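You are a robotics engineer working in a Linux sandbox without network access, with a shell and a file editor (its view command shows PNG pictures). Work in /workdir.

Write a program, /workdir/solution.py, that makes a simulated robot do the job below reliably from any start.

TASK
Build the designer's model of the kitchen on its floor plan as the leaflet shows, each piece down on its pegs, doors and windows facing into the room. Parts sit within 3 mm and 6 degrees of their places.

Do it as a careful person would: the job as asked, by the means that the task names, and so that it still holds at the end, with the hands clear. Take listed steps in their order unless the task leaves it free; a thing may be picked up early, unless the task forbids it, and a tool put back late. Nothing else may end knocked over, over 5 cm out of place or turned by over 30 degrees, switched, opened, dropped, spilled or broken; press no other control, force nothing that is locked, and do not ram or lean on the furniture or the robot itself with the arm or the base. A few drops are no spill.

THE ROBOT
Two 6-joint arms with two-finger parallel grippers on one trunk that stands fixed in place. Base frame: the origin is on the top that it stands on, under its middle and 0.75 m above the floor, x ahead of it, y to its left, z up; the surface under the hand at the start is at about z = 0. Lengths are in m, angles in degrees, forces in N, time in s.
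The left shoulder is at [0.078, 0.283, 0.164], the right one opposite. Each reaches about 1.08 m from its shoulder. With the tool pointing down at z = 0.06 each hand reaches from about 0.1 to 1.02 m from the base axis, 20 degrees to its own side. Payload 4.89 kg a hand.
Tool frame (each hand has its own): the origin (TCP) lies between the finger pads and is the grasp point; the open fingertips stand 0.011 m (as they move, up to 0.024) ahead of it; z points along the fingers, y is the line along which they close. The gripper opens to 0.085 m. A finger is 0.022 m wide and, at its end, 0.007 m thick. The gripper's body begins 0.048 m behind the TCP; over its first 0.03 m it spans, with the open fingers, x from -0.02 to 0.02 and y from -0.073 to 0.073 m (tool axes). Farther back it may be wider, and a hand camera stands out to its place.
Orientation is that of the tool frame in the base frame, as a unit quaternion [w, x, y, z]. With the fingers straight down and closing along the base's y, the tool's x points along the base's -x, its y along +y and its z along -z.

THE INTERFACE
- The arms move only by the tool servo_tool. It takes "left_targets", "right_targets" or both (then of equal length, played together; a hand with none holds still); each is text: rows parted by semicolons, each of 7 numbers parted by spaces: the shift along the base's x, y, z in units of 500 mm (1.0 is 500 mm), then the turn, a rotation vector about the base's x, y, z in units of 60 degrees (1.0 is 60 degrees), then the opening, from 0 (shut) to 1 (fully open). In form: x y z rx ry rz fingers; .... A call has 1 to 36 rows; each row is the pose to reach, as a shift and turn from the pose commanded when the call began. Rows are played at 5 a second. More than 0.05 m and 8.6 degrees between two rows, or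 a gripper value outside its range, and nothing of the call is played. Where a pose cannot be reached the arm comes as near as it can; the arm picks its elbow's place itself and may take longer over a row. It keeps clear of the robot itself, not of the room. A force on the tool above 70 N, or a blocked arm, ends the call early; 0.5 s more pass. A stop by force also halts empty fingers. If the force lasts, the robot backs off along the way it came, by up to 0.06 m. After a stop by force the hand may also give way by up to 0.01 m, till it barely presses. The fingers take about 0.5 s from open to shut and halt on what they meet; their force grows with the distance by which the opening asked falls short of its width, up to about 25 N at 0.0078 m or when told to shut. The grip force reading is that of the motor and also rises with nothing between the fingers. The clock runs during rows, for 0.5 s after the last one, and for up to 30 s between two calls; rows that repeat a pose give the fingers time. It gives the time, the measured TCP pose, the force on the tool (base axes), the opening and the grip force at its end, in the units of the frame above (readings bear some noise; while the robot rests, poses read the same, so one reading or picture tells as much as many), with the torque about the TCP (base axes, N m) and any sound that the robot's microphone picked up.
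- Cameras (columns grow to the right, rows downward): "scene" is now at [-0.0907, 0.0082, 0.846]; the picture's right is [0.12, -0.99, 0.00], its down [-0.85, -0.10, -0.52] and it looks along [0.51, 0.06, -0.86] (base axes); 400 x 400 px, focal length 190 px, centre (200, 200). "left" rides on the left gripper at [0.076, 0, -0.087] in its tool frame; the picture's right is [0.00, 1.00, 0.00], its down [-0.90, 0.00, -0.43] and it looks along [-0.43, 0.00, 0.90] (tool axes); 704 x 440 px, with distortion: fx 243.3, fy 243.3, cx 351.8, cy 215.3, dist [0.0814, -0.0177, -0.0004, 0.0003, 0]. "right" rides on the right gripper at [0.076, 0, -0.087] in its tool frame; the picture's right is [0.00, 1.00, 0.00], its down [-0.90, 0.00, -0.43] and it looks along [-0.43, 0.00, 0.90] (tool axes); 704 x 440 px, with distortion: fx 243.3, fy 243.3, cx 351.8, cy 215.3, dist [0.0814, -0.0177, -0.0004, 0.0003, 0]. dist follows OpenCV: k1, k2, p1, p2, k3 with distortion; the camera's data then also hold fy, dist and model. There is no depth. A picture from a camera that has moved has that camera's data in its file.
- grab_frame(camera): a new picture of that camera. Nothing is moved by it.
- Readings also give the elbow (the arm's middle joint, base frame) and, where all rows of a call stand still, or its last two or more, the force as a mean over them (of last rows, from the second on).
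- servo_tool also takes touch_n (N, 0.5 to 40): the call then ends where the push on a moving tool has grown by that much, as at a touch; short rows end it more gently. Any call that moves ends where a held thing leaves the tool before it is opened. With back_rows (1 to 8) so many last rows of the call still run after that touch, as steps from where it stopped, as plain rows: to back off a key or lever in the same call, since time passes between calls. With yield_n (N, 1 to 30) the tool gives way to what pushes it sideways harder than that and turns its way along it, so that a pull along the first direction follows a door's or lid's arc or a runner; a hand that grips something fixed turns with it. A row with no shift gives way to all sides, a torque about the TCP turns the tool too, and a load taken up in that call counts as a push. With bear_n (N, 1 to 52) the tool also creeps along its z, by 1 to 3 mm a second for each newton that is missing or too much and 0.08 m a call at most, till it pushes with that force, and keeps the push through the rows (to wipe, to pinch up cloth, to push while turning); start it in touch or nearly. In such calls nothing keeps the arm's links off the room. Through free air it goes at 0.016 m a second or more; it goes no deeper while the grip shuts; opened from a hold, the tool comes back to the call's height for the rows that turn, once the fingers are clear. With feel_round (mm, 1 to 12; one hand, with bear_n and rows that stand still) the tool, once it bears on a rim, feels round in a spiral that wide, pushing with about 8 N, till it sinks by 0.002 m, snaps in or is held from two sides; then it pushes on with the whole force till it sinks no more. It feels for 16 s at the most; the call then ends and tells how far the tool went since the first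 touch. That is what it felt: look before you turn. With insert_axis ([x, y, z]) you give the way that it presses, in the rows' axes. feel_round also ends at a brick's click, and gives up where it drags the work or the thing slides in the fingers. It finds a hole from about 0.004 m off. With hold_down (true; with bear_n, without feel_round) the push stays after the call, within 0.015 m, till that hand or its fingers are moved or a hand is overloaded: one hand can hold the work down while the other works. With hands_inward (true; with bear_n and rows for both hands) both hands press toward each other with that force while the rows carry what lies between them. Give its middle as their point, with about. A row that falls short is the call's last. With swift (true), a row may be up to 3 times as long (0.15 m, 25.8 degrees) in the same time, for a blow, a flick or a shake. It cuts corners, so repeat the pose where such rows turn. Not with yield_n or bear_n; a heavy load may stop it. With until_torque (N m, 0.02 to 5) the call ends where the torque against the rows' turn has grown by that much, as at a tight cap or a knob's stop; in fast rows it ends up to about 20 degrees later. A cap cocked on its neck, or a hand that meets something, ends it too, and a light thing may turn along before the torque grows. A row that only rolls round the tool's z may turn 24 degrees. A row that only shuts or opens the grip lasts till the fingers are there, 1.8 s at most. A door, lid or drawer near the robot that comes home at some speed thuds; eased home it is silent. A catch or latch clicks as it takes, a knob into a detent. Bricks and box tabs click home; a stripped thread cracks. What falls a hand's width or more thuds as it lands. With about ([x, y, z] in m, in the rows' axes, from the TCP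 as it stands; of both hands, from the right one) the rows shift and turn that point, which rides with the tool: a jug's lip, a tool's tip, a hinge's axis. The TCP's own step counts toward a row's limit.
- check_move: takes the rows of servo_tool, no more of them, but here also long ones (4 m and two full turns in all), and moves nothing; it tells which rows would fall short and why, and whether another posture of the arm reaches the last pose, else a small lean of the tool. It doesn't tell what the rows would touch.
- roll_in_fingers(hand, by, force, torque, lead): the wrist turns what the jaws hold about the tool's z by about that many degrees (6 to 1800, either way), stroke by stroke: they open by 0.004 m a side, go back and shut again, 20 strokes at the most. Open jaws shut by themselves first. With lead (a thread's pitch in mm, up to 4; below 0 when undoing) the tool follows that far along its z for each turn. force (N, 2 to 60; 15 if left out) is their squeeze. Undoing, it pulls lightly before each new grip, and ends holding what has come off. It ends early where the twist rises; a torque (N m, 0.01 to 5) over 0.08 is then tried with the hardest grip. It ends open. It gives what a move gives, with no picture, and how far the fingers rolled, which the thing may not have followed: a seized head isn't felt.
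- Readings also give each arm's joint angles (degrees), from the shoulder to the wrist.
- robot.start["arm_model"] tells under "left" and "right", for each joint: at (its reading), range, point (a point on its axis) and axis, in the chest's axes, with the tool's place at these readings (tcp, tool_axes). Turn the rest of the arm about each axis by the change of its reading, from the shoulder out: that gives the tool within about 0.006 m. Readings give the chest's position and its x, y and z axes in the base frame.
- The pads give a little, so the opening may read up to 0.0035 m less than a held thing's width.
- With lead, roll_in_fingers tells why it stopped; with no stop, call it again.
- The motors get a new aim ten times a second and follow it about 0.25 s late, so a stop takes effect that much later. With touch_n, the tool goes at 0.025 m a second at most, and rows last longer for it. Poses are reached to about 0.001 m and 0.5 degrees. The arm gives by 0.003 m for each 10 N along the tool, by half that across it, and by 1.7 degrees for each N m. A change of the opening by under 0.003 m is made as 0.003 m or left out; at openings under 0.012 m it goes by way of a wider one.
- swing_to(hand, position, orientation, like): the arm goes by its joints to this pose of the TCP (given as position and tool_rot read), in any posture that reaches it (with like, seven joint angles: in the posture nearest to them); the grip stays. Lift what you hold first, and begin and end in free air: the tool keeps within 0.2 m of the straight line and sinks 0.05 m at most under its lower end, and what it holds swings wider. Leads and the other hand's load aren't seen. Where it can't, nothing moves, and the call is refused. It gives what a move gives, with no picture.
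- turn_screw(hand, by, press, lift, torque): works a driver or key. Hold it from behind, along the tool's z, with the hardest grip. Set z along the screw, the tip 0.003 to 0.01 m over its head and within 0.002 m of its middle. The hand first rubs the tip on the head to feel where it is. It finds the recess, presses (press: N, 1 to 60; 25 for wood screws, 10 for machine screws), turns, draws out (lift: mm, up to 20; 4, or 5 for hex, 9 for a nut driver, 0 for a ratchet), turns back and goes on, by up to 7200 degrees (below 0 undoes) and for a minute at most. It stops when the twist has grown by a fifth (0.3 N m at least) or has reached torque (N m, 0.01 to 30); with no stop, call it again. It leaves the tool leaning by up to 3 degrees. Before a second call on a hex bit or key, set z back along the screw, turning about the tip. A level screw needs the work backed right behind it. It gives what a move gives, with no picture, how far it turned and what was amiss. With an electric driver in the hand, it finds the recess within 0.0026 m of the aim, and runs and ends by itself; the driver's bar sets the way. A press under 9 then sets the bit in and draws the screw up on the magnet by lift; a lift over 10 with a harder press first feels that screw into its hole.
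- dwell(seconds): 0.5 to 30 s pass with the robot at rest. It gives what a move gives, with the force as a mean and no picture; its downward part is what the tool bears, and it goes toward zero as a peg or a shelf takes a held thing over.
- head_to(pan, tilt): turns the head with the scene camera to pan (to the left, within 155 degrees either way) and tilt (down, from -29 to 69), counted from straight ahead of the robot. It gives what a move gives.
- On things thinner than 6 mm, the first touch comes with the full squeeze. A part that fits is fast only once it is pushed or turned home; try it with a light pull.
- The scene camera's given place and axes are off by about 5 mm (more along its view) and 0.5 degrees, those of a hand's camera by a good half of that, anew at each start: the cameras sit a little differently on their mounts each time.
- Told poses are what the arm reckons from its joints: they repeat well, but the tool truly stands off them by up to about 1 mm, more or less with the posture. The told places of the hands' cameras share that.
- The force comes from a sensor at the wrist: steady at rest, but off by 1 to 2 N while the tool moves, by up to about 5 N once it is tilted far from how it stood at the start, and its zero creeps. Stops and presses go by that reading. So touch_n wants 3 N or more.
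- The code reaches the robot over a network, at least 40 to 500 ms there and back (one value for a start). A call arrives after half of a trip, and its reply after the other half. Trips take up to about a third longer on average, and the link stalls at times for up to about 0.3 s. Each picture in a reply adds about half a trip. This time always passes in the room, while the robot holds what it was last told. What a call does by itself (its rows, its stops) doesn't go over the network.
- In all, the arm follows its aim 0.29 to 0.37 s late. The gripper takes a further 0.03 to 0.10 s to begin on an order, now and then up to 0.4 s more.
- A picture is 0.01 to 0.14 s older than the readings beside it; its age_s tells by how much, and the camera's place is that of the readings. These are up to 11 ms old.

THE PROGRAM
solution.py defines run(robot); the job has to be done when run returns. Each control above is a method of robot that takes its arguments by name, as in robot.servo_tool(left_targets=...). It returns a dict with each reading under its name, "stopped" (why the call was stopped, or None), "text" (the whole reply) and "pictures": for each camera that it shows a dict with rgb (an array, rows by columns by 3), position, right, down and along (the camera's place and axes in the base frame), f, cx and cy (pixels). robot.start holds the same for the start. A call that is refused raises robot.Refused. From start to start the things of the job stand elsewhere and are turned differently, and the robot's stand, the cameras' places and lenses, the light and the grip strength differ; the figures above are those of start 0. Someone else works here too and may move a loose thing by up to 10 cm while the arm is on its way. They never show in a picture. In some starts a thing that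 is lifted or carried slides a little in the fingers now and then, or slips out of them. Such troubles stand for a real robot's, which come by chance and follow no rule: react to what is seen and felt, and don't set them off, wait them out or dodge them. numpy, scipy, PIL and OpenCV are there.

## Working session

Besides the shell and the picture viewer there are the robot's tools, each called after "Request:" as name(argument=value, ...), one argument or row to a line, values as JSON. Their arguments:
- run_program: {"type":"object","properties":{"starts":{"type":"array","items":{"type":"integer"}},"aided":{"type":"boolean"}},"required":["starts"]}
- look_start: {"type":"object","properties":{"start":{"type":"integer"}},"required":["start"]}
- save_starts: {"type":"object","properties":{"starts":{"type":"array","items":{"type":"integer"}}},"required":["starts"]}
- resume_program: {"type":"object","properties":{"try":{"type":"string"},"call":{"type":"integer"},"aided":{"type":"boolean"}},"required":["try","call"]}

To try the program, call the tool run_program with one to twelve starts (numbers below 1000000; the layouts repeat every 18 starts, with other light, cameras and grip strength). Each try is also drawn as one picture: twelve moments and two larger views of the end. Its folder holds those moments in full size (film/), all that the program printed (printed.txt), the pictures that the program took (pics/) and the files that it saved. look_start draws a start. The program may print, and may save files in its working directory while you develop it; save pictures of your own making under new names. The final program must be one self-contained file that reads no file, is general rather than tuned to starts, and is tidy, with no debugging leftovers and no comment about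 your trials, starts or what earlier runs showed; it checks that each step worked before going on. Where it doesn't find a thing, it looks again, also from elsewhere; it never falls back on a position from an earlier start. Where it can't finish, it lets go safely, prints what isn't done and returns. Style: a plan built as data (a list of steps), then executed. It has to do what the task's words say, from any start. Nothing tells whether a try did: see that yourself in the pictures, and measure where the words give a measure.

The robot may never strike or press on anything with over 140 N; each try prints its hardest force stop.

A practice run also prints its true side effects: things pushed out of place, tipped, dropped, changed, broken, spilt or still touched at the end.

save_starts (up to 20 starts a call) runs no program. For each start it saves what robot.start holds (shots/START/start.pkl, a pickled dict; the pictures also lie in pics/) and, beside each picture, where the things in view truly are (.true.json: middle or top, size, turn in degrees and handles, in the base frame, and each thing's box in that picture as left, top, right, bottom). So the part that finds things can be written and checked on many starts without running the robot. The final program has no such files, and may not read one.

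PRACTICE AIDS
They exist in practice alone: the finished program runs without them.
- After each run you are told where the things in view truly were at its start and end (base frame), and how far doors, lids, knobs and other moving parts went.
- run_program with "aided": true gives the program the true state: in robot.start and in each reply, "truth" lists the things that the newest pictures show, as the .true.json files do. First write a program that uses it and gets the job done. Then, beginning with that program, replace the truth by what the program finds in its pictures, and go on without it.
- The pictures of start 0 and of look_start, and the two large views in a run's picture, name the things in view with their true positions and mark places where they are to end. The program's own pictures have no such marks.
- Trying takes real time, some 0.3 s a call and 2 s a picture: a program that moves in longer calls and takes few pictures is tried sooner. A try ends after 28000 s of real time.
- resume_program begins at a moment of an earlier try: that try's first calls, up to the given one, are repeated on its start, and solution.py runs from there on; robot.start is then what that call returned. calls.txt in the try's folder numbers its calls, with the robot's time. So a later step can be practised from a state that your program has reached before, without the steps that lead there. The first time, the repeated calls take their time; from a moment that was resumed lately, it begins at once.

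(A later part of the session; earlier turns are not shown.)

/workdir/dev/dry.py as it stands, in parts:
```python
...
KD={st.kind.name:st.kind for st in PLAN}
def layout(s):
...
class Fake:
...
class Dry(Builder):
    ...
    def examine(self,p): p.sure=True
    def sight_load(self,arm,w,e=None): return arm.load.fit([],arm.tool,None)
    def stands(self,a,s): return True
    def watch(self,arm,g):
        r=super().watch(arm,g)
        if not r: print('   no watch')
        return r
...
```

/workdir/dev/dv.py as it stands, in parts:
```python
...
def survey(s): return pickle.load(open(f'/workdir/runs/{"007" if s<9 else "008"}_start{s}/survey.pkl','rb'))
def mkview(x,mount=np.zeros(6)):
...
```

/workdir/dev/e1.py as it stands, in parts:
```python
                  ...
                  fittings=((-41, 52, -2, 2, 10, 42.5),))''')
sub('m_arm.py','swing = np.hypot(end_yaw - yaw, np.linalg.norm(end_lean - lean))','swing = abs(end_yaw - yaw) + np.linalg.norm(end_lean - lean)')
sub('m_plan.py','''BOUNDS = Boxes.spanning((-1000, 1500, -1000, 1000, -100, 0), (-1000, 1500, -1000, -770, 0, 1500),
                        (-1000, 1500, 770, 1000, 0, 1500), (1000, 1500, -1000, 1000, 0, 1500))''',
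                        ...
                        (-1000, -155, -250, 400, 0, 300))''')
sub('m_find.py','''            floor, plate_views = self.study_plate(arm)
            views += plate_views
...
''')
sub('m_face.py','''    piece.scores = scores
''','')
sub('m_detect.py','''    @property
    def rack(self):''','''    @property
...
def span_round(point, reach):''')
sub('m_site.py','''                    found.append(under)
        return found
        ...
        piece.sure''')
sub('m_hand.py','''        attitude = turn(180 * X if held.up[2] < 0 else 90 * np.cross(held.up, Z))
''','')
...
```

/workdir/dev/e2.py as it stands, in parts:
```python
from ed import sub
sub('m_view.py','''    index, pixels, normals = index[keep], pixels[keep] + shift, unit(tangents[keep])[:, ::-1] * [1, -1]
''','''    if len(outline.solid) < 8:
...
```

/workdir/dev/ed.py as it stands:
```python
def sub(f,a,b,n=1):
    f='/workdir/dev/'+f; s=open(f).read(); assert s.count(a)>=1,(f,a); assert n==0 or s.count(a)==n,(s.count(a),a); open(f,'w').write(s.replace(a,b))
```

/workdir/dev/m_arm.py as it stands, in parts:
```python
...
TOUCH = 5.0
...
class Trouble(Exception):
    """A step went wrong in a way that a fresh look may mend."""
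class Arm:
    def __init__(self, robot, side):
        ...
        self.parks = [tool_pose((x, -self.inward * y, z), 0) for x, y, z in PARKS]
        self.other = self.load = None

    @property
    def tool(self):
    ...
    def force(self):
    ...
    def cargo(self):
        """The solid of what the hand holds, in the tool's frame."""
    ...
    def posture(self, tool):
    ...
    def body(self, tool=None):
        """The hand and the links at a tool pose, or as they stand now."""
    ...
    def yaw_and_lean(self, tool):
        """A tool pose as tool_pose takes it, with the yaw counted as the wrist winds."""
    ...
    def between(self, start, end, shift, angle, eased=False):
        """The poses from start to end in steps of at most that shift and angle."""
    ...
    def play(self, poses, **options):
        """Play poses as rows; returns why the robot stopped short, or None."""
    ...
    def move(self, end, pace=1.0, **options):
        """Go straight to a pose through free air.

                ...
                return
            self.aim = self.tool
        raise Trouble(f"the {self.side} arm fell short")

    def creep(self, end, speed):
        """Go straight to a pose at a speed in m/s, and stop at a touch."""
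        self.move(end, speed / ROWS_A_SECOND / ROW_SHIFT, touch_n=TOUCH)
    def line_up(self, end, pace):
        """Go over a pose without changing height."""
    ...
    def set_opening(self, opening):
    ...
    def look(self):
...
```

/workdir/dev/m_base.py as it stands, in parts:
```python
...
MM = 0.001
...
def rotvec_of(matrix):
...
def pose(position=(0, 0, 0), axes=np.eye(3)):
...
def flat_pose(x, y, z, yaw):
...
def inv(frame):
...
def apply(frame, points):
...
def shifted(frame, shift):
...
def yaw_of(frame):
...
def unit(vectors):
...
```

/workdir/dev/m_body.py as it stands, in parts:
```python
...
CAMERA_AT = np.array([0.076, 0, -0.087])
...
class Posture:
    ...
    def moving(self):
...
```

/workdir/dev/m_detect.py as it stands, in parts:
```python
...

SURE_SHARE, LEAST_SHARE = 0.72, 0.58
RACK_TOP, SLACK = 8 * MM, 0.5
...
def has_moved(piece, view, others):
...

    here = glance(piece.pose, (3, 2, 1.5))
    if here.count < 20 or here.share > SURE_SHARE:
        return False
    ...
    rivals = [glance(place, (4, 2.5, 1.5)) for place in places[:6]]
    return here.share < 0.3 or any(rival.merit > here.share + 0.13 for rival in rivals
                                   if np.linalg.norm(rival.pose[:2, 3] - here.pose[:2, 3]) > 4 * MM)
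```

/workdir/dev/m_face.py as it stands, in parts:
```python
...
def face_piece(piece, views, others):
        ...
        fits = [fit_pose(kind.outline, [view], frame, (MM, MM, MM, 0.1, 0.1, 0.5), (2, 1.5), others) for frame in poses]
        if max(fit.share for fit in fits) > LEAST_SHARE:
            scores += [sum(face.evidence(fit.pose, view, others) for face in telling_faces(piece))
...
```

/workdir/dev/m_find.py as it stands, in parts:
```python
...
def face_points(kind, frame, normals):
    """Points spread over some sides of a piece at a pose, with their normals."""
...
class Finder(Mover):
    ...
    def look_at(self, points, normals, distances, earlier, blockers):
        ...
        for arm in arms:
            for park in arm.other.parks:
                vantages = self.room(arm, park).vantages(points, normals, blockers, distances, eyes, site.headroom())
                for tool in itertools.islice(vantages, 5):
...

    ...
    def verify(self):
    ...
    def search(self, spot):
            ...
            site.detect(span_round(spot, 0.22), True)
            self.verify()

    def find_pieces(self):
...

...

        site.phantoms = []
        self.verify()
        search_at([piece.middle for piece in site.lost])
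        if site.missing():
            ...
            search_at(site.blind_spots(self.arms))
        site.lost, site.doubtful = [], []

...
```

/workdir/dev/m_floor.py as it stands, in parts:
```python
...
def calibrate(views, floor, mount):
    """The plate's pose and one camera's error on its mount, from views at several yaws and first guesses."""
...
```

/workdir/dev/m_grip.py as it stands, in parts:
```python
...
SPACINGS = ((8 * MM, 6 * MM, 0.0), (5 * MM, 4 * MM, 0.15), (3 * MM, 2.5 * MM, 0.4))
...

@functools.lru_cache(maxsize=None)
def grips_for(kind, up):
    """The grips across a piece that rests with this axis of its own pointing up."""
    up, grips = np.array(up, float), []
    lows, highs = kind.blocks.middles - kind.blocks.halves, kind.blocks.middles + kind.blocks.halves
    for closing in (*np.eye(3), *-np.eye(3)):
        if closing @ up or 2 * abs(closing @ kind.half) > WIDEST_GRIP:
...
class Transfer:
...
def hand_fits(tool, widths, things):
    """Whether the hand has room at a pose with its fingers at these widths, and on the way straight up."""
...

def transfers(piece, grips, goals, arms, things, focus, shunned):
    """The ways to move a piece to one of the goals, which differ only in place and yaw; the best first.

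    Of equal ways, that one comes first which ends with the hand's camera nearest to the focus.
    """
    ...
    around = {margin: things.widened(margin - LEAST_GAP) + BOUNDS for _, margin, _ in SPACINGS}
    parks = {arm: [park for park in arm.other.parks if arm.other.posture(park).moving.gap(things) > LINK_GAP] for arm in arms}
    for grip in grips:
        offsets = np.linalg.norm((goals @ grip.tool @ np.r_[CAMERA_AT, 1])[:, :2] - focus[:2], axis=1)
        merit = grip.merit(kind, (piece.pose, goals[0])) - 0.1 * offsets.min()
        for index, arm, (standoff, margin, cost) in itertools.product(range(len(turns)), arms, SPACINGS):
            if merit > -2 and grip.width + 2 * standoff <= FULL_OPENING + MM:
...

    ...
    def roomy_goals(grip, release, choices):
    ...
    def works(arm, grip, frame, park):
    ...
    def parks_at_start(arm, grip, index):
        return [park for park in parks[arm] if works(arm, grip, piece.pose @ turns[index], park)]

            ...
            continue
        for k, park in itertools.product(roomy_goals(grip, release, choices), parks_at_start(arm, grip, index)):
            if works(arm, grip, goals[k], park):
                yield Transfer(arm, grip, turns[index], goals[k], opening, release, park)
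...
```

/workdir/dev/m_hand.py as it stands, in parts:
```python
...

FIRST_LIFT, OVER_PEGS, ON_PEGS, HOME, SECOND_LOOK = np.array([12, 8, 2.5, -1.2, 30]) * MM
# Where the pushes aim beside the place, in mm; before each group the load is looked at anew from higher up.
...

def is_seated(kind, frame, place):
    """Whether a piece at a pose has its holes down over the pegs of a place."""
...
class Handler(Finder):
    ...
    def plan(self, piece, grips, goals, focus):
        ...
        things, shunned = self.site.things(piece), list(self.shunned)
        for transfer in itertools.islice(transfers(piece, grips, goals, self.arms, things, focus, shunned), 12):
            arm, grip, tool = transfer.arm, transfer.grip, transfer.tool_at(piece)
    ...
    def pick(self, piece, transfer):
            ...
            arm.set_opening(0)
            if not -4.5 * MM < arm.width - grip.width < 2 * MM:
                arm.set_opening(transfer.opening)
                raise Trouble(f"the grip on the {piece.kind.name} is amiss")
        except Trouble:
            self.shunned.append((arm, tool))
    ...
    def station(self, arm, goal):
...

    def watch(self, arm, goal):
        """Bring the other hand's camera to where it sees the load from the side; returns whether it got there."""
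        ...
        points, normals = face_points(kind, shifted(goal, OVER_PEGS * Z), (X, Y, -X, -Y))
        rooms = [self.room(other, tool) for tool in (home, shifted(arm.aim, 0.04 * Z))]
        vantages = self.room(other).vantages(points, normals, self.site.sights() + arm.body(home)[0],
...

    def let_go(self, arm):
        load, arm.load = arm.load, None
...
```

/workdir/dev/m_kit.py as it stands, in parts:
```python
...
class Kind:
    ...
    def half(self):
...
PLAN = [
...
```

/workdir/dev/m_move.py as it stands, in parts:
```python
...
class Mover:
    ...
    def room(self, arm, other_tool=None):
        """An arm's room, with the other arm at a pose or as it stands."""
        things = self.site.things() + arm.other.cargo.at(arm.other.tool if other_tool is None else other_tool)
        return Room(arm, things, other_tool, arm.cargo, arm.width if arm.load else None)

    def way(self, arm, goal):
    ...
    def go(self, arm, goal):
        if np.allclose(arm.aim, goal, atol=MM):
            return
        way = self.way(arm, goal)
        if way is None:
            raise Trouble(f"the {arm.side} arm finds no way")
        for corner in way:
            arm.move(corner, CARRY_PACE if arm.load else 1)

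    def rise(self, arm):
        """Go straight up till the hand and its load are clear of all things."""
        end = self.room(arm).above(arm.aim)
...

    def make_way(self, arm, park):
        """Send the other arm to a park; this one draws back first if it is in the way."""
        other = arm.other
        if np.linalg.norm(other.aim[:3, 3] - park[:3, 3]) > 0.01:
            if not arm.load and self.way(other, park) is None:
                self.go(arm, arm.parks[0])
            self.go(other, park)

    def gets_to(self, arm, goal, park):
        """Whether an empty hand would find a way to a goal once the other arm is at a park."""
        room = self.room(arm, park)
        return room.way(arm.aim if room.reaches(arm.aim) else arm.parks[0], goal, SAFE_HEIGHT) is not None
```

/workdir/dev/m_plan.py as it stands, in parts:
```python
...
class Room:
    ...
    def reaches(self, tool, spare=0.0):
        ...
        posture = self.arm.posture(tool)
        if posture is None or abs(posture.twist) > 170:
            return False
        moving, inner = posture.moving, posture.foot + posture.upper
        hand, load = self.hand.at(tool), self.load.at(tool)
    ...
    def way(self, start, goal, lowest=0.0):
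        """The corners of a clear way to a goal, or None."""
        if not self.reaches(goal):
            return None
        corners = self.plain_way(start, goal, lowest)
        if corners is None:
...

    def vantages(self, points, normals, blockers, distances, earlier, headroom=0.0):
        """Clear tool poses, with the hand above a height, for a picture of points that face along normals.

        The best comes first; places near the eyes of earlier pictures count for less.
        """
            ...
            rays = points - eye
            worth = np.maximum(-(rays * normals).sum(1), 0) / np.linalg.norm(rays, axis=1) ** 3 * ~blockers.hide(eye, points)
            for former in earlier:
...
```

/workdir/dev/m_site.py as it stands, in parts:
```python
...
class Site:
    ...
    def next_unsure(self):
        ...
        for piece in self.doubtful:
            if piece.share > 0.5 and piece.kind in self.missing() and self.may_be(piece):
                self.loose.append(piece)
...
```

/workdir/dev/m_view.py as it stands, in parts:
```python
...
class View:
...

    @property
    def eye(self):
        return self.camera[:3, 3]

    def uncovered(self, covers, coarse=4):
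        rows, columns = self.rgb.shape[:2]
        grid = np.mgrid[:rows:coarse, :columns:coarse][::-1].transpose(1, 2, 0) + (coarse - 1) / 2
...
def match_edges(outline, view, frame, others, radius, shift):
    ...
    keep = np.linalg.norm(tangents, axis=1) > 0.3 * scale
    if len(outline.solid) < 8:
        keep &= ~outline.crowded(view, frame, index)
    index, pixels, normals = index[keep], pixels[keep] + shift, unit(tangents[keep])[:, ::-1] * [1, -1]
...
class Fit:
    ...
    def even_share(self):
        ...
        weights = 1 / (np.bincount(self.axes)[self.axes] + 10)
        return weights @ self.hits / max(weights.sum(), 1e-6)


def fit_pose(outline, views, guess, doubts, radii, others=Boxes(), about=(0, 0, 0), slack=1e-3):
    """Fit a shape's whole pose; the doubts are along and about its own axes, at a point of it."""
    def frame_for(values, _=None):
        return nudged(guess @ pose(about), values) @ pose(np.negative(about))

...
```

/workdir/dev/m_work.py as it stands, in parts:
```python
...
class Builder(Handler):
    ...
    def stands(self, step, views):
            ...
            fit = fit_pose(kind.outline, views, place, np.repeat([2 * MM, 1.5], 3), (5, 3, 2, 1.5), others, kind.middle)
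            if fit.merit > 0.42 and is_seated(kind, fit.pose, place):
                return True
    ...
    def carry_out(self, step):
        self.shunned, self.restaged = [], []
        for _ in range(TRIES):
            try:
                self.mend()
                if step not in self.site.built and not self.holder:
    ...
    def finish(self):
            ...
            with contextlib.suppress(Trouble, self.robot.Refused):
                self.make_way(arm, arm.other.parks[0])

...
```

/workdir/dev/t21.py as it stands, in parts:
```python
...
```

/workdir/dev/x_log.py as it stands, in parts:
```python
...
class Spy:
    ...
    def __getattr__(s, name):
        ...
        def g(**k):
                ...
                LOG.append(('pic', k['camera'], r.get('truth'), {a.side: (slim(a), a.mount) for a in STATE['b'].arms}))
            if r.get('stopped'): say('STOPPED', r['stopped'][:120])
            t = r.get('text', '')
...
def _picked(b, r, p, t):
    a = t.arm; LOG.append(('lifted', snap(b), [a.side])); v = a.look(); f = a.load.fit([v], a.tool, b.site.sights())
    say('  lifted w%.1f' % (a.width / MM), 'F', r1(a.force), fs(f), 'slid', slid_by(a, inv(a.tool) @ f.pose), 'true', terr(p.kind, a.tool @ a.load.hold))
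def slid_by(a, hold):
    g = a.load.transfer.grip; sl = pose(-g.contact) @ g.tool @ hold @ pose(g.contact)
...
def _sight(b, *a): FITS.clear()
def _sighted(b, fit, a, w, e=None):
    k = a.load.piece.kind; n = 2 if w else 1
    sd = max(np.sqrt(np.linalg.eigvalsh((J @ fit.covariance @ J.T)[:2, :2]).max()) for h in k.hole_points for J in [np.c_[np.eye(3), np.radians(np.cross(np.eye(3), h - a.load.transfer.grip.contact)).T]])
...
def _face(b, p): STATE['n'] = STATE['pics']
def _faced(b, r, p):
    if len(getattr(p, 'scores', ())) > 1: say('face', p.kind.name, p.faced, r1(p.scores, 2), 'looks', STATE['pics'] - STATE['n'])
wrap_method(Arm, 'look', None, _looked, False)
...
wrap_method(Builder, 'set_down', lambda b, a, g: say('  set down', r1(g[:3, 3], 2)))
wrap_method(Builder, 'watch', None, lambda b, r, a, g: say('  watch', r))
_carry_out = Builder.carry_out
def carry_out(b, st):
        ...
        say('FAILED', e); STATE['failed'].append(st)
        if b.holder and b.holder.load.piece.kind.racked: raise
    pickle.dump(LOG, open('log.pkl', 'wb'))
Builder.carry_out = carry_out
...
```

```bash
cd /workdir; cat dev/t8.py dev/t24.py | head -60; python - <<'E'
import sys; sys.path.insert(0,'dev')
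from dv import *
o=survey(3); print(len(o),[x['side'] for x in o],[np.round(x['r'][x['side']+'_position'],2).tolist() for x in o])
E
grep -l "\.detect(" dev/t*.py
```

```text
from dv import *
CAL=pickle.load(open('dev/cal.pkl','rb'))
def views_of(s): return [mkview(x,CAL[s][x['side']]) for x in survey(s)]
def ortho(views,z,xs,ys):
    G=np.stack(list(np.meshgrid(xs,ys,indexing='ij'))+[np.full((len(xs),len(ys)),z)],-1).astype(np.float32)
    st=[]
    for v in views:
        px=v.project(G); c=v.colours(px,cv2.INTER_LINEAR); c[~v.shows(px)]=np.nan; st.append(c)
    return np.nan_to_num(np.nanmedian(st,0))
if __name__=='__main__':
    ims=[]
    for s in (0,2,5,11,13,15):
        V=views_of(s); ims.append(gam(ortho(V,0,np.arange(1.0,-0.2,-0.0025),np.arange(0.85,-0.85,-0.0025)),0.7))
    sheet(ims,'/tmp/a.png',2)
from t21 import *
from t14 import closeviews
KD={k.name:k for k in KINDS}
def face_pic(piece, normal, view, others, scale=2.0):
    half = np.multiply(piece.kind.size, MM / 2)
    up = Y if normal[2] else Z
    right = np.cross(up, normal)
    mg=max(2*MM, 0)
    across, along = (np.arange(-(abs(way @ half) - mg), abs(way @ half) - mg, MM / scale) for way in (right, up))
    points = apply(piece.pose, piece.kind.middle + normal * half + across[:, None] * right + along[:, None, None] * up)
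    pixels = view.project(points)
    hidden = others.grown(3 * MM).hide(view.eye, points[::4, ::4].reshape(-1, 3)).reshape(points[::4, ::4].shape[:2])
    hidden = np.kron(hidden, np.ones((4, 4), bool))[:len(along), :len(across)]
    # px per mm
    J=np.stack([np.gradient(pixels,axis=1),np.gradient(pixels,axis=0)],-1)*scale
    area=np.abs(np.linalg.det(J)); big=np.linalg.norm(J,axis=(2,3))
    res=area/np.maximum(big,1e-6)
    inner=np.minimum((abs(right@half)-np.abs(across))[None,:],(abs(up@half)-np.abs(along))[:,None])/MM
    return np.log(np.maximum(view.colours(pixels), 0) + 12), view.shows(pixels) & ~hidden & (inner*res>2.5), res
def detail(piece,n,view,others):
    N=piece.pose[:3,:3]@n
    if unit(view.eye-piece.middle-N*abs(n@np.array(piece.kind.size))*MM/2)@N<0.15: return None
    L,sh,res=face_pic(piece,n,view,others)
    sh=ndimage.binary_erosion(sh,np.ones((5,5)))
    if sh.mean()<0.15: return None
    w=sh.astype(np.float32)[...,None]
    out=[]
    for ax in (0,1):
        def sm(s):
            sig=[5,5,0]; sig[ax]=s
            return ndimage.gaussian_filter(L*w,sig)/np.maximum(ndimage.gaussian_filter(w,sig),1e-3)
        D=(sm(1)-sm(4)).mean(2)
        out.append(np.sqrt((D[sh]**2).mean()))
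    return max(out),np.median(res[sh]),sh.mean()
def pieces_of(s):
    T=truth(survey(s)); P=[]
    for m,p in pickle.load(open(f'dev/found{s}.pkl','rb')):
        tt=[v for k,v in T.items() if k[0]==m and np.linalg.norm(p[:2,3]-v['centre'][:2])<0.006]
        yaw=tt[0]['yaw'] if tt and 'yaw' in tt[0] else tt[0]['turn'] if tt else -90 if 'wall' in m else None
        if yaw is not None and abs(wrap(yaw-yaw_of(p)))>90: p=p@flat_pose(0,0,0,180)
        P.append(Piece(KD[m],p))
    return P
if __name__=='__main__':
    import collections; R=collections.defaultdict(list)
    def go(P,V,fx,tag):
        for q in P:
20 ['right', 'right', 'right', 'right', 'right', 'right', 'right', 'right', 'right', 'right', 'left', 'left', 'left', 'left', 'left', 'left', 'left', 'left', 'left', 'left'] [[0.34, -0.0, 0.28], [0.33, -0.02, 0.19], [0.33, 0.02, 0.19], [0.27, -0.03, 0.24], [0.25, -0.33, 0.27], [0.42, -0.29, 0.28], [0.58, -0.24, 0.31], [0.54, -0.25, 0.32], [0.45, -0.18, 0.27], [0.25, -0.23, 0.26], [0.34, -0.0, 0.28], [0.33, 0.02, 0.19], [0.33, -0.02, 0.19], [0.27, 0.03, 0.24], [0.25, 0.33, 0.27], [0.42, 0.29, 0.28], [0.58, 0.24, 0.31], [0.54, 0.25, 0.32], [0.45, 0.18, 0.27], [0.25, 0.23, 0.26]]
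dev/t40.py
```

```bash
cd /workdir/dev; cat > e3.py <<'E'
from ed import sub
sub('m_view.py','    if len(outline.solid) < 8:\n','    if (outline.sorts == BODY).all():\n')
sub('m_view.py','''    @property
    def merit(self):
        """The share, taken with doubt where few points show."""
        return self.hits.sum() / (self.count + 12)

''','')
sub('m_view.py','''        return weights @ self.hits / max(weights.sum(), 1e-6)
''','''        return weights @ self.hits / max(weights.sum(), 1e-6)

    @property
    def merit(self):
        """The even share, taken with doubt where few points show."""
        return self.even_share * self.count / (self.count + 12)
''')
E
python e3.py; cd ..; cat > dev/t69.py <<'E'
from dry import layout,CAL,KD,mkview,survey,pickle,np,sys,time
from dv import *
import dv
def recal(s):
    o=survey(s); views=[]
    for side in 'right','left':
        own=[mkview(x) for x in o if x['side']==side]
        fl,m,_=calibrate(own[:4],CAL[s]['F'],np.zeros(6)); fl,m,sh=calibrate(own,fl,m)
        for v in own: v.camera=nudged(v.told,m)
        views+=own
    return fl,views
if __name__=='__main__':
  for s in map(int,sys.argv[1:]):
    t0=time.time(); fl,views=recal(s); site=Site(fl,CAL[s]['B'],views); site.detect(TABLE_SPAN,False); T=layout(s)
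    def err(p): return min([np.linalg.norm(q.middle-p.middle) for q in T if q.kind is p.kind],default=9)
    good=[p for p in site.loose if err(p)<0.004]; bad=[p for p in site.loose if err(p)>=0.004]
    print(s,'cpu %.0f'%(time.time()-t0),'missing',[k.name for k in site.missing()],'low',[(p.kind.name[:6],int(p.share*100)) for p in sorted(good,key=lambda p:p.share)[:4]],'BAD',[(p.kind.name[:6],int(p.share*100),int(err(p)*1000)) for p in bad],
      'doubt',[(p.kind.name[:6],int(p.share*100),int(err(p)*1000)) for p in site.doubtful if site.may_be(p)][:3],flush=True)
E
(python dev/t69.py 0 1 2 3 4 5 6 7 8 > /tmp/a.txt 2>&1 &  python dev/t69.py 9 10 11 12 13 14 15 16 17 > /tmp/b.txt 2>&1; wait); cat /tmp/a.txt /tmp/b.txt
```

```text
0 cpu 60 missing [] low [('crown ', 87), ('balust', 88), ('hutch ', 88), ('microw', 89)] BAD [] doubt [('island', 61, 350), ('fridge', 53, 266), ('drawer', 53, 78)]
1 cpu 64 missing [] low [('sink c', 85), ('china ', 86), ('pedal ', 87), ('fridge', 89)] BAD [] doubt [('beadbo', 53, 521), ('beadbo', 53, 465), ('beadbo', 52, 462)]
2 cpu 65 missing ['pantry'] low [('sink c', 87), ('crown ', 89), ('hutch ', 90), ('pedal ', 90)] BAD [] doubt [('beadbo', 63, 510), ('microw', 61, 862), ('island', 55, 48)]
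3 cpu 61 missing [] low [('beadbo', 80), ('pedal ', 81), ('balust', 82), ('fridge', 87)] BAD [] doubt [('fridge', 61, 122), ('microw', 57, 958), ('fridge', 52, 121)]
4 cpu 59 missing [] low [('balust', 80), ('sink c', 81), ('beadbo', 83), ('knee w', 85)] BAD [] doubt [('fridge', 66, 382), ('fridge', 55, 363), ('beadbo', 55, 753)]
5 cpu 62 missing ['pantry'] low [('pedal ', 74), ('sink c', 81), ('sink u', 85), ('fridge', 86)] BAD [] doubt [('island', 63, 317), ('crown ', 55, 701), ('microw', 54, 20)]
6 cpu 61 missing [] low [('sink c', 88), ('island', 90), ('sink u', 90), ('beadbo', 90)] BAD [] doubt [('knee w', 63, 20), ('microw', 49, 201), ('pedal ', 48, 507)]
7 cpu 69 missing [] low [('sink c', 87), ('beadbo', 89), ('sink u', 90), ('pantry', 90)] BAD [] doubt [('beadbo', 57, 404), ('beadbo', 54, 577), ('patio ', 53, 187)]
8 cpu 68 missing [] low [('sink c', 85), ('china ', 88), ('sink u', 91), ('fridge', 91)] BAD [] doubt [('island', 62, 230), ('fridge', 59, 281), ('sink u', 56, 131)]
9 cpu 67 missing [] low [('pedal ', 84), ('sink c', 86), ('sink u', 88), ('balust', 89)] BAD [] doubt [('china ', 52, 22), ('sink u', 50, 765), ('beadbo', 49, 501)]
10 cpu 64 missing [] low [('microw', 61), ('sink u', 86), ('fridge', 87), ('island', 89)] BAD [] doubt [('china ', 50, 134), ('beadbo', 48, 298), ('microw', 47, 135)]
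11 cpu 68 missing ['crown molding'] low [('microw', 81), ('pantry', 87), ('pedal ', 90), ('sink c', 90)] BAD [] doubt [('island', 60, 150), ('hutch ', 58, 286), ('china ', 56, 139)]
12 cpu 64 missing [] low [('crown ', 80), ('balust', 84), ('pedal ', 85), ('sink c', 85)] BAD [] doubt [('crown ', 63, 735), ('fridge', 57, 308), ('beadbo', 54, 620)]
13 cpu 66 missing [] low [('sink u', 85), ('sink c', 87), ('pedal ', 87), ('balust', 90)] BAD [] doubt [('microw', 55, 386), ('microw', 53, 270), ('microw', 52, 274)]
14 cpu 52 missing [] low [('sink c', 77), ('balust', 81), ('microw', 84), ('sink u', 84)] BAD [] doubt [('microw', 49, 642), ('beadbo', 46, 792)]
15 cpu 65 missing [] low [('sink c', 81), ('beadbo', 84), ('balust', 86), ('china ', 87)] BAD [] doubt [('balust', 57, 697), ('microw', 57, 849), ('island', 55, 92)]
16 cpu 64 missing [] low [('sink c', 83), ('fridge', 84), ('sink u', 86), ('beadbo', 87)] BAD [] doubt [('island', 53, 486), ('sink u', 53, 613), ('sink u', 52, 622)]
17 cpu 59 missing [] low [('sink c', 80), ('sink u', 85), ('fridge', 87), ('hutch ', 87)] BAD [] doubt [('microw', 55, 213), ('microw', 50, 498), ('microw', 47, 374)]
```

```bash
cd /workdir/dev; cat > e4.py <<'E'
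from ed import sub
sub('m_detect.py','SURE_SHARE, LEAST_SHARE = 0.72, 0.58','SURE_SHARE, LEAST_SHARE, FAINT_SHARE = 0.78, 0.68, 0.55')
sub('m_face.py','> LEAST_SHARE:','> FAINT_SHARE:')
sub('m_site.py','piece.share > 0.5 and','piece.share > FAINT_SHARE and')
sub('m_detect.py','if here.count < 20 or here.share > SURE_SHARE:','if here.count < 20 or here.even_share > SURE_SHARE:')
sub('m_detect.py','''    return here.share < 0.3 or any(rival.merit > here.share + 0.13 for rival in rivals
                                   if np.linalg.norm(rival.pose[:2, 3] - here.pose[:2, 3]) > 4 * MM)''',
'''    return here.even_share < 0.4 or any(rival.merit > here.even_share + 0.1 for rival in rivals
                                        if np.linalg.norm(rival.pose[:2, 3] - here.pose[:2, 3]) > 4 * MM)''')
sub('m_work.py','fit.merit > 0.42 and','fit.merit > FAINT_SHARE and')

# parks
sub('m_move.py','''    def make_way(self, arm, park):
        """Send the other arm to a park; this one draws back first if it is in the way."""
        other = arm.other
        if np.linalg.norm(other.aim[:3, 3] - park[:3, 3]) > 0.01:
            if not arm.load and self.way(other, park) is None:
                self.go(arm, arm.parks[0])
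            self.go(other, park)

    def gets_to(self, arm, goal, park):
        """Whether an empty hand would find a way to a goal once the other arm is at a park."""
        room = self.room(arm, park)
        return room.way(arm.aim if room.reaches(arm.aim) else arm.parks[0], goal, SAFE_HEIGHT) is not None
''','''    def waiting_pose(self, arm, park):
        """Where an arm can wait while the other one goes to a park: where it is, or at a park of its own; or None."""
        other = arm.other
        if np.allclose(other.aim, park, atol=0.01) or self.way(other, park) is not None:
            return arm.aim
        return next((own for own in arm.parks if not arm.load and self.way(arm, own) is not None
                     and self.room(other, own).way(other.aim, park, SAFE_HEIGHT) is not None), None)

    def make_way(self, arm, park):
        """Send the other arm to a park; this one draws back first if it is in the way."""
        waiting = self.waiting_pose(arm, park)
        if waiting is None:
            raise Trouble(f"the {arm.other.side} arm can't make way")
        self.go(arm, waiting)
        self.go(arm.other, park)

    def gets_to(self, arm, goal, park):
        """Whether the other arm can go to a park, and this one's empty hand then to a goal."""
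        waiting = self.waiting_pose(arm, park)
        return waiting is not None and self.room(arm, park).way(waiting, goal, SAFE_HEIGHT) is not None

    def parks(self, arm):
        """The parks that the other arm can go to."""
        return [park for park in arm.other.parks if self.waiting_pose(arm, park) is not None]
''')
sub('m_move.py','''        if np.allclose(arm.aim, goal, atol=MM):
            return
''','''        if np.allclose(arm.aim[:3, 3], goal[:3, 3], atol=MM) and np.allclose(arm.aim, goal, atol=0.01):
            return
''')
sub('m_move.py','''        for corner in way:
            arm.move(corner, CARRY_PACE if arm.load else 1)
''','''        for corner in way:
            arm.barred.append(corner)
            arm.move(corner, CARRY_PACE if arm.load else 1)
            arm.barred.pop()
''')
sub('m_arm.py','''        self.other = self.load = None
''','''        self.other = self.load = None
        self.barred = []         # the poses that it has failed to get to
''')
sub('m_plan.py','''        if posture is None or abs(posture.twist) > 170:
            return False
''','''        if posture is None or abs(posture.twist) > 170 or any(np.allclose(tool, bar, atol=0.01) for bar in self.arm.barred):
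            return False
''')
sub('m_find.py','            for park in arm.other.parks:\n','            for park in self.parks(arm):\n')
sub('m_grip.py','def transfers(piece, grips, goals, arms, things, focus, shunned):','def transfers(piece, grips, goals, parks, things, focus, shunned):')
sub('m_grip.py','''    parks = {arm: [park for park in arm.other.parks if arm.other.posture(park).moving.gap(things) > LINK_GAP] for arm in arms}
''','')
sub('m_grip.py','itertools.product(range(len(turns)), arms, SPACINGS)','itertools.product(range(len(turns)), parks, SPACINGS)')
sub('m_grip.py','''    Of equal ways, that one''','''    parks tells, for each arm, where the other may wait.  Of equal ways, that one''')
sub('m_hand.py','''        for transfer in itertools.islice(transfers(piece, grips, goals, self.arms, things, focus, shunned), 12):''',
'''        parks = {arm: self.parks(arm) for arm in self.arms}
        for transfer in itertools.islice(transfers(piece, grips, goals, parks, things, focus, shunned), 12):''')
E
python e4.py; grep -n "def go" -A12 m_move.py
```

```text
25:    def go(self, arm, goal):
26-        if np.allclose(arm.aim[:3, 3], goal[:3, 3], atol=MM) and np.allclose(arm.aim, goal, atol=0.01):
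27-            return
28-        way = self.way(arm, goal)
29-        if way is None:
30-            raise Trouble(f"the {arm.side} arm finds no way")
31-        for corner in way:
32-            arm.barred.append(corner)
33-            arm.move(corner, CARRY_PACE if arm.load else 1)
34-            arm.barred.pop()
35-
36-    def rise(self, arm):
37-        """Go straight up till the hand and its load are clear of all things."""
```

```bash
cd /workdir/dev; cat > e5.py <<'E'
from ed import sub
sub('m_move.py','''        for corner in way:
            arm.barred.append(corner)
            arm.move(corner, CARRY_PACE if arm.load else 1)
            arm.barred.pop()
''','''        try:
            for corner in way:
                arm.move(corner, CARRY_PACE if arm.load else 1)
        except Trouble:
            arm.barred += [] if arm.load else [goal]
            raise
''')
sub('m_plan.py','''        if posture is None or abs(posture.twist) > 170 or any(np.allclose(tool, bar, atol=0.01) for bar in self.arm.barred):
''','''        if posture is None or abs(posture.twist) > 170:
''')
sub('m_plan.py','''        if not self.reaches(goal):
            return None
        corners''','''        if not self.reaches(goal) or any(np.allclose(goal, barred, atol=0.02) for barred in self.arm.barred):
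            return None
        corners''')
sub('m_move.py','''        """An arm's room, with the other arm at a pose or as it stands."""
        things = self.site.things() + arm.other.cargo.at(arm.other.tool if other_tool is None else other_tool)
        return Room(arm, things, other_tool, arm.cargo, arm.width if arm.load else None)
''','''        """An arm's room, with the other arm at a pose or as it stands; its links may stay as near to things as they are."""
        things = self.site.things() + arm.other.cargo.at(arm.other.tool if other_tool is None else other_tool)
        links = arm.posture(arm.aim).moving
        gaps = (things.distances(links.middles) - links.radii).min(1, keepdims=True)
        return Room(arm, things.grown(np.minimum(gaps - LINK_GAP - 0.5 * MM, 0)), other_tool, arm.cargo,
                    arm.width if arm.load else None)
''')
sub('m_work.py','''        self.shunned, self.restaged = [], []
''','''        self.shunned, self.restaged = [], []
        for arm in self.arms:
            arm.barred = []
''')
sub('m_arm.py','''                return
            self.aim = self.tool
''','''                return
            self.aim = self.tool
            if np.linalg.norm(self.force) > 2 * TOUCH:
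                break
''')

s=open('m_hand.py').read()
a=s.index('FIRST_LIFT, OVER_PEGS'); b=s.index('def is_seated')
s=s[:a]+'''FIRST_LIFT, OVER_PEGS, HOME = np.array([12, 8, -1.2]) * MM
FEELING_HEIGHTS, BLOCKED = np.array([4.6, 3.6, 2.5]) * MM, 3.3
# Where the pushes aim beside the place, in mm; before each group the load is looked at anew from higher up.
NUDGES = (((0, 0), (0, 0), (1.1, 0), (-1.1, 0), (0, 1.1), (0, -1.1)),
          ((0, 0), (1.2, 1.2), (-1.2, -1.2), (1.2, -1.2), (-1.2, 1.2)),
          ((0, 0), (2.4, 0), (-2.4, 0), (0, 2.4), (0, -2.4)))


@dataclass(eq=False)
class Load:
    """A piece in a hand."""
    piece: Piece
    transfer: Transfer
    hold: np.ndarray         # the piece's pose in the tool's frame

    @property
    def across(self):
        """The axis of the piece along which the fingers close."""
        return np.eye(3)[np.abs(self.hold[1, :3]).argmax()]

    def fit(self, views, tool, others):
        """Fit the piece as it was held, unless the views show it clearly better slid or tipped in the fingers."""
        grip, loose = self.transfer.grip, np.r_[1 - self.across, self.across] > 0
        change = pose(-grip.contact) @ grip.tool @ self.hold @ pose(grip.contact)

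        def fit_from(slide, doubt, radii):
            slide = slide + loose * np.r_[change[:3, 3], rotvec_of(change)]
            start = nudged(tool @ inv(grip.tool) @ pose(grip.contact), slide) @ pose(-grip.contact)
            doubts = np.where(loose, doubt, np.repeat([0.7, 0.4], 3)) * np.repeat([MM, 1], 3)
            return fit_pose(self.piece.kind.outline, views, start, doubts, radii, others, grip.contact)

        held = fit_from(np.zeros(6), 1.5, (3, 2, 1.5, 1.5))
        if held.even_share > 0.87:
            return held
        slides = np.diag(np.repeat([5 * MM, 6], 3))[loose]
        slid = max((fit_from(slide, 4, (7, 4, 2.5, 1.5, 1.5)) for slide in (np.zeros(6), *slides, *-slides)),
                   key=lambda fit: fit.merit)
        return slid if slid.merit > held.merit + 0.16 / len(views) else held


'''+s[b:]
a=s.index('    def watch(self'); b=s.index('    def let_go')
s=s[:a]+'''    def watch(self, arm, goal, earlier):
        """Bring the other hand's camera to where it sees the load broadside, away from the eyes of earlier looks.

        Returns whether it got there.
        """
        other, load, home = arm.other, arm.load, goal @ inv(arm.load.hold)
        points, normals = face_points(load.piece.kind, shifted(goal, OVER_PEGS * Z), (load.across, -load.across))
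        rooms = [self.room(other, tool) for tool in (home, shifted(arm.aim, 0.02 * Z))]
        vantages = self.room(other).vantages(points, normals, self.site.sights() + arm.body(home)[0],
                                             np.array([0.13, 0.17, 0.22, 0.28]) + load.piece.kind.half.max() / 2, earlier)
        for tool in itertools.islice((tool for tool in vantages if all(room.clear(tool) for room in rooms)), 12):
            if self.way(other, tool) is not None:
                self.go(other, tool)
                earlier.append(apply(tool, CAMERA_AT))
                return True
        return False

    def sight_load(self, arm, watched):
        """Where the load is beside the model, by its hand's camera and, if watched, by the other's."""
        load, site, views = arm.load, self.site, [arm.look()]
        tool = site.register(views[0], arm.cargo.at(arm.tool), True) @ arm.tool
        if watched:
            views.append(arm.other.look())
            site.register(views[-1], arm.cargo.at(arm.tool), False)
        fit = load.fit(views, tool, site.sights())
        if fit.count and fit.share < 0.4:
            raise Trouble(f"the {load.piece.kind.name} doesn't show in the hand")
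        load.hold = inv(tool) @ fit.pose
        return fit.pose

    def push(self, arm, home):
        """Push the load down over its pegs, feeling the way; returns False if it stands on them."""
        free = arm.force[2]
        for height in *FEELING_HEIGHTS, HOME:
            end = shifted(home, height * Z)
            if arm.play(arm.between(arm.aim, end, MM, 1) + [end] * 2):
                raise Trouble(f"the {arm.side} arm was stopped over the pegs")
            if height > HOME and arm.force[2] - free > BLOCKED:
                return False
        return True

    def seat(self, arm, step):
        """Bring the load over its pegs and push it down on them."""
        site, kind, watched, eyes = self.site, step.kind, False, []
        place = step.pose @ flat_pose(0, 0, 0, 30 * round(yaw_of(inv(site.floor) @ arm.load.transfer.goal) / 30))

        def home(nudge=(0, 0)):
            seen = self.sight_load(arm, watched)
            return site.floor @ pose(np.r_[nudge, 0] * MM) @ place @ inv(seen) @ arm.tool

        for nudges in NUDGES:
            self.rise(arm)
            self.go(arm, self.station(arm, site.floor @ place))
            watched = self.watch(arm, site.floor @ place, eyes) or watched
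            over = shifted(home(), OVER_PEGS * Z)
            arm.line_up(over, 0.1)
            if arm.play(arm.between(arm.aim, over, 3 * MM, 1) + [over], touch_n=TOUCH):
                continue
            for nudge in nudges:
                end = home(nudge)
                arm.line_up(end, 0.05)
                if self.push(arm, end) and is_seated(kind, self.sight_load(arm, watched), site.floor @ place):
                    return
                arm.move(shifted(end, (OVER_PEGS + MM) * Z), 0.1)
        raise Trouble(f"the {kind.name} doesn't go on its pegs")

'''+s[b:]
open('m_hand.py','w').write(s)
E
python e5.py
```

```text
(no output)
```

```bash
cd /workdir/dev; cat > e6.py <<'E'
from ed import sub
sub('m_hand.py','shifted(arm.aim, 0.02 * Z))]','shifted(arm.aim, 0.04 * Z))]')
sub('m_hand.py','''            if not -4.5 * MM < arm.width - grip.width < 2 * MM:
                arm.set_opening(transfer.opening)
''','''            if not -4.5 * MM < arm.width - grip.width < 2 * MM:
                site.phantoms += [replace(piece)] if arm.width < 2 * MM else []
                arm.set_opening(transfer.opening)
''')
sub('m_find.py','''        site.phantoms = []
        self.verify()
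''','''        self.verify()
''')
sub('m_find.py','        site.lost, site.doubtful = [], []','        site.lost, site.doubtful, site.phantoms = [], [], []')
sub('m_work.py','''                self.make_way(arm, arm.other.parks[0])''','''                for park in self.parks(arm)[:1]:
                    self.make_way(arm, park)''')
sub('x_log.py','''    a = t.arm; LOG.append(('lifted', snap(b), [a.side])); v = a.look(); f = a.load.fit([v], a.tool, b.site.sights())
    say('  lifted w%.1f' % (a.width / MM), 'F', r1(a.force), fs(f), 'slid', slid_by(a, inv(a.tool) @ f.pose), 'true', terr(p.kind, a.tool @ a.load.hold))
''','''    a = t.arm; LOG.append(('lifted', snap(b), [a.side]))
''')
sub('x_log.py','''def _sighted(b, fit, a, w, e=None):
''','''def _sighted(b, seen, a, w, e=None):
    fit = [f for f in FITS if f.pose is seen][0]
''')
sub('x_log.py',"lambda b, r, a, g: say('  watch', r))","lambda b, r, a, g, e: r or say('  watch', r))")
sub('x_log.py','''def _faced(b, r, p):
    if len(getattr(p, 'scores', ())) > 1: say('face', p.kind.name, p.faced, r1(p.scores, 2), 'looks', STATE['pics'] - STATE['n'])''','''def _faced(b, r, p):
    if STATE['pics'] > STATE['n']: say('face', p.kind.name, p.faced, 'looks', STATE['pics'] - STATE['n'])''')
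sub('x_log.py','''        if b.holder and b.holder.load.piece.kind.racked: raise
''','''        if b.holder or len(STATE['failed']) > 1: raise
''')
sub('x_log.py','''            if r.get('stopped'):''','''            if STATE['t'] > 5000: raise SystemError('too long')
            if r.get('stopped'):''')
sub('dry.py','def sight_load(self,arm,w,e=None): return arm.load.fit([],arm.tool,None)','def sight_load(self,arm,w): return arm.load.fit([],arm.tool,None).pose')
sub('dry.py','''    def watch(self,arm,g):
        r=super().watch(arm,g)
        if not r: print('   no watch')''','''    def watch(self,arm,g,e):
        r=super().watch(arm,g,e); k=arm.load.piece.kind; n=g[:3,:3]@arm.load.across
        ray=e[-1]-apply(g,k.middle) if r else Z
        if not r or abs(unit(ray)@n)<0.55 or np.linalg.norm(ray)>0.3: print('   watch',k.name,r,'broadside %.2f dist %.2f'%(abs(unit(ray)@n),np.linalg.norm(ray)),flush=True)''')
E
python e6.py; cd ..; (python dev/dry.py 0 1 2 > /tmp/a.txt 2>&1 &  python dev/dry.py 11 5 12 > /tmp/b.txt 2>&1; wait); cat /tmp/a.txt /tmp/b.txt
```

```text
Still running in the background as job /tmp/bash_jobs.1000/5795c2801e5f (pid 4455).
```

```bash
cat /tmp/a.txt /tmp/b.txt
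```

```text
layout 0
   crown molding left w33 o49 contact [-1.  0.  9.] spread 6.2 lean 22 22 merit 0.47 park [3] shun 0
     slow island base 29
   island top right w55 o71 contact [ 0. -5.  6.] spread 6.7 lean 0 0 merit 0.59 park [3] shun 0
   watch microwave True broadside 0.49 dist 0.29
   watch hutch wall True broadside 0.15 dist 0.19
     slow hutch wall 22
   watch patio door wall True broadside 0.29 dist 0.23
     slow patio door wall 12
   watch window wall True broadside 0.50 dist 0.19
     slow window wall 28
  cpu 158 robot 1277
layout 1
     slow drawer chest 22
     slow fridge 24
     slow beadboard niche 22
     slow fridge cupboard 23
     slow pantry 21
   china cupboard right w22 o28 contact [ 3.  0. 37.] spread 8.9 lean 12 12 merit 0.81 park [0] shun 0
     slow china cupboard 24
     slow pantry 26
   crown molding right w33 o49 contact [-22.   0.   9.] spread 5.0 lean 33 33 merit -0.15 park [0] shun 0
     slow crown molding 8
     slow island base 14
   island top right w55 o71 contact [0. 0. 6.] spread 6.7 lean 0 0 merit 0.67 park [1] shun 0
   watch pedal bin False broadside 0.00 dist 1.00
   watch hutch wall True broadside 0.51 dist 0.28
     slow hutch wall 22
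   watch patio door wall True broadside 0.26 dist 0.23
     slow patio door wall 11
   watch window wall True broadside 0.53 dist 0.19
     slow window wall 14
  cpu 257 robot 1269
layout 2
   pantry left w33 o49 contact [-7.  0. 65.] spread 8.1 lean 45 45 merit 0.12 park [0] shun 0
   set down pantry [0.3  0.28 0.  ]
     slow island base 17
   island top right w55 o71 contact [ 0. -4.  7.] spread 5.5 lean 22 22 merit 0.34 park [3] shun 0
   watch pedal bin False broadside 0.00 dist 1.00
   watch hutch wall True broadside 0.35 dist 0.23
     slow hutch wall 23
   watch patio door wall True broadside 0.47 dist 0.28
  cpu 104 robot 1291
layout 11
   watch drawer chest True broadside 0.64 dist 0.30
   watch beadboard niche True broadside 0.64 dist 0.30
   set down pantry [ 0.32 -0.42  0.  ]
   watch pantry True broadside 0.51 dist 0.17
     slow pantry 45
   watch china cupboard True broadside 0.74 dist 0.30
   watch pantry True broadside 0.64 dist 0.32
At the crown molding: the crown molding can't be taken.
At the crown molding: the crown molding can't be taken.
At the crown molding: the crown molding can't be taken.
At the crown molding: the crown molding can't be taken.
  FAILED the crown molding isn't in its place
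  cpu 415 robot 426
layout 5
   watch fridge cupboard True broadside 0.45 dist 0.15
   crown molding right w33 o49 contact [-36.   0.   9.] spread 6.2 lean 22 22 merit -0.07 park [0] shun 0
     slow island top 37
   watch pedal bin False broadside 0.00 dist 1.00
   watch hutch wall True broadside 0.21 dist 0.19
     slow hutch wall 34
  cpu 145 robot 1218
layout 12
     slow island base 14
   island top right w55 o71 contact [0. 0. 6.] spread 6.7 lean 0 0 merit 0.67 park [1] shun 0
   watch pedal bin False broadside 0.00 dist 1.00
   microwave right w34 o44 contact [-0. -0. 11.] spread 4.6 lean 57 57 merit -0.45 park [0] shun 0
   set down microwave [ 0.28 -0.27  0.  ]
     slow microwave 39
   watch hutch wall True broadside 0.16 dist 0.19
     slow hutch wall 22
```

```bash
cd /workdir/dev; cat > e7.py <<'E'
from ed import sub
sub('m_move.py','''        return [park for park in arm.other.parks if self.waiting_pose(arm, park) is not None]''','''        return (park for park in arm.other.parks if self.waiting_pose(arm, park) is not None)''')
sub('m_work.py','for park in self.parks(arm)[:1]:','for park in itertools.islice(self.parks(arm), 1):')
sub('m_hand.py','''        parks = {arm: self.parks(arm) for arm in self.arms}
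        for transfer in itertools.islice(transfers(piece, grips, goals, parks, things, focus, shunned), 12):''',
'''
        @functools.lru_cache(maxsize=None)
        def may_park(arm, number):
            return self.waiting_pose(arm, arm.other.parks[number]) is not None

        for transfer in itertools.islice(transfers(piece, grips, goals, self.arms, may_park, things, focus, shunned), 12):''')
sub('m_grip.py','def transfers(piece, grips, goals, parks, things, focus, shunned):','def transfers(piece, grips, goals, arms, may_park, things, focus, shunned):')
sub('m_grip.py','itertools.product(range(len(turns)), parks, SPACINGS)','itertools.product(range(len(turns)), arms, SPACINGS)')
sub('m_grip.py','''    parks tells, for each arm, where the other may wait.  Of equal ways, that one''','''    Of equal ways, that one''')
sub('m_grip.py','''        return [park for park in parks[arm] if works(arm, grip, piece.pose @ turns[index], park)]''',
'''        return [(number, park) for number, park in enumerate(arm.other.parks) if works(arm, grip, piece.pose @ turns[index], park)]''')
sub('m_grip.py','''        for k, park in itertools.product(roomy_goals(grip, release, choices), parks_at_start(arm, grip, index)):
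            if works(arm, grip, goals[k], park):''','''        for k, (number, park) in itertools.product(roomy_goals(grip, release, choices), parks_at_start(arm, grip, index)):
            if works(arm, grip, goals[k], park) and may_park(arm, number):''')
sub('m_plan.py','def vantages(self, points, normals, blockers, distances, earlier, headroom=0.0):','def vantages(self, points, normals, blockers, distances, earlier, headroom=0.0, squareness=1):')
sub('m_plan.py','''        The best comes first; places near the eyes of earlier pictures count for less.''','''        The best comes first; slanting looks, the more so with squareness, and places near the eyes of
        earlier pictures count for less.''')
sub('m_plan.py','''            worth = np.maximum(-(rays * normals).sum(1), 0) / np.linalg.norm(rays, axis=1) ** 3 * ~blockers.hide(eye, points)''',
'''            facing = np.maximum(-(unit(rays) * normals).sum(1), 0)
            worth = facing ** squareness / (rays ** 2).sum(1) * ~blockers.hide(eye, points)''')
sub('m_hand.py','''        vantages = self.room(other).vantages(points, normals, self.site.sights() + arm.body(home)[0],
                                             np.array([0.13, 0.17, 0.22, 0.28]) + load.piece.kind.half.max() / 2, earlier)''',
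'''        distances = np.array([0.13, 0.17, 0.22, 0.28]) + load.piece.kind.half.max() / 2
        vantages = self.room(other).vantages(points, normals, self.site.sights() + arm.body(home)[0], distances, earlier, squareness=3)''')
E
python e7.py; cd ..; cat > dev/t70.py <<'E'
from dry import *
import dv
s=11; rb=Fake(); b=Dry(rb); b.s=s; b.survey(); site=b.site
for st in PLAN[:7]:
    site.loose.remove([p for p in site.loose if p.kind is st.kind][0]); site.built+=(st,)
p=[p for p in site.loose if p.kind is CROWN][0]
print([ (a.side,a.shoulder) for a in b.arms])
for chair in (1,0):
  if not chair: dv.BOUNDS=dv.BOUNDS[:4]
  things=site.things(p)
  for arm in b.arms:
    ok=[]
    for g in grips_for(CROWN,tuple(Z)):
        tool=p.pose@g.tool
        if not hand_fits(tool,(g.width,g.width+0.008),things+dv.BOUNDS): continue
        for k,park in enumerate(arm.other.parks):
            if Room(arm,things,park,CROWN.solid.at(inv(g.tool)),g.width).reaches(tool):
                ok.append((round(g.merit(CROWN,(p.pose,p.pose)),2),k,np.round(arm.yaw_and_lean(tool)[1]).tolist(),np.round(g.contact/MM).tolist(),Room(arm,things,park).reaches(shifted(tool,0.055*Z)))); break
    print(chair,arm.side,len(ok),sorted(ok,reverse=True)[:6])
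E
python dev/t70.py
```

```text
[('right', array([ 0.0599, -0.4199,  0.1639])), ('left', array([0.0599, 0.4201, 0.1639]))]
1 right 0 []
1 left 0 []
0 right 366 [(np.float64(0.47), 0, [-8.0, -20.0, 0.0], [1.0, 0.0, 9.0], np.True_), (np.float64(0.47), 0, [-8.0, -20.0, 0.0], [1.0, 0.0, 9.0], np.True_), (np.float64(0.42), 0, [-8.0, -20.0, 0.0], [-4.0, 0.0, 9.0], np.True_), (np.float64(0.42), 0, [-8.0, -20.0, 0.0], [-4.0, 0.0, 9.0], np.True_), (np.float64(0.41), 0, [-8.0, -20.0, 0.0], [1.0, 0.0, 9.0], np.True_), (np.float64(0.41), 0, [-8.0, -20.0, 0.0], [1.0, 0.0, 9.0], np.True_)]
0 left 339 [(np.float64(0.69), 2, [0.0, -0.0, 0.0], [-0.0, 0.0, 7.0], np.False_), (np.float64(0.67), 2, [0.0, -0.0, 0.0], [-0.0, 0.0, 8.0], np.False_), (np.float64(0.65), 2, [0.0, -0.0, 0.0], [0.0, 0.0, 10.0], np.False_), (np.float64(0.65), 2, [0.0, -0.0, 0.0], [0.0, 0.0, 9.0], np.False_), (np.float64(0.64), 2, [0.0, -0.0, 0.0], [0.0, 0.0, 10.0], np.False_), (np.float64(0.62), 2, [0.0, -0.0, 0.0], [5.0, 0.0, 7.0], np.False_)]
```

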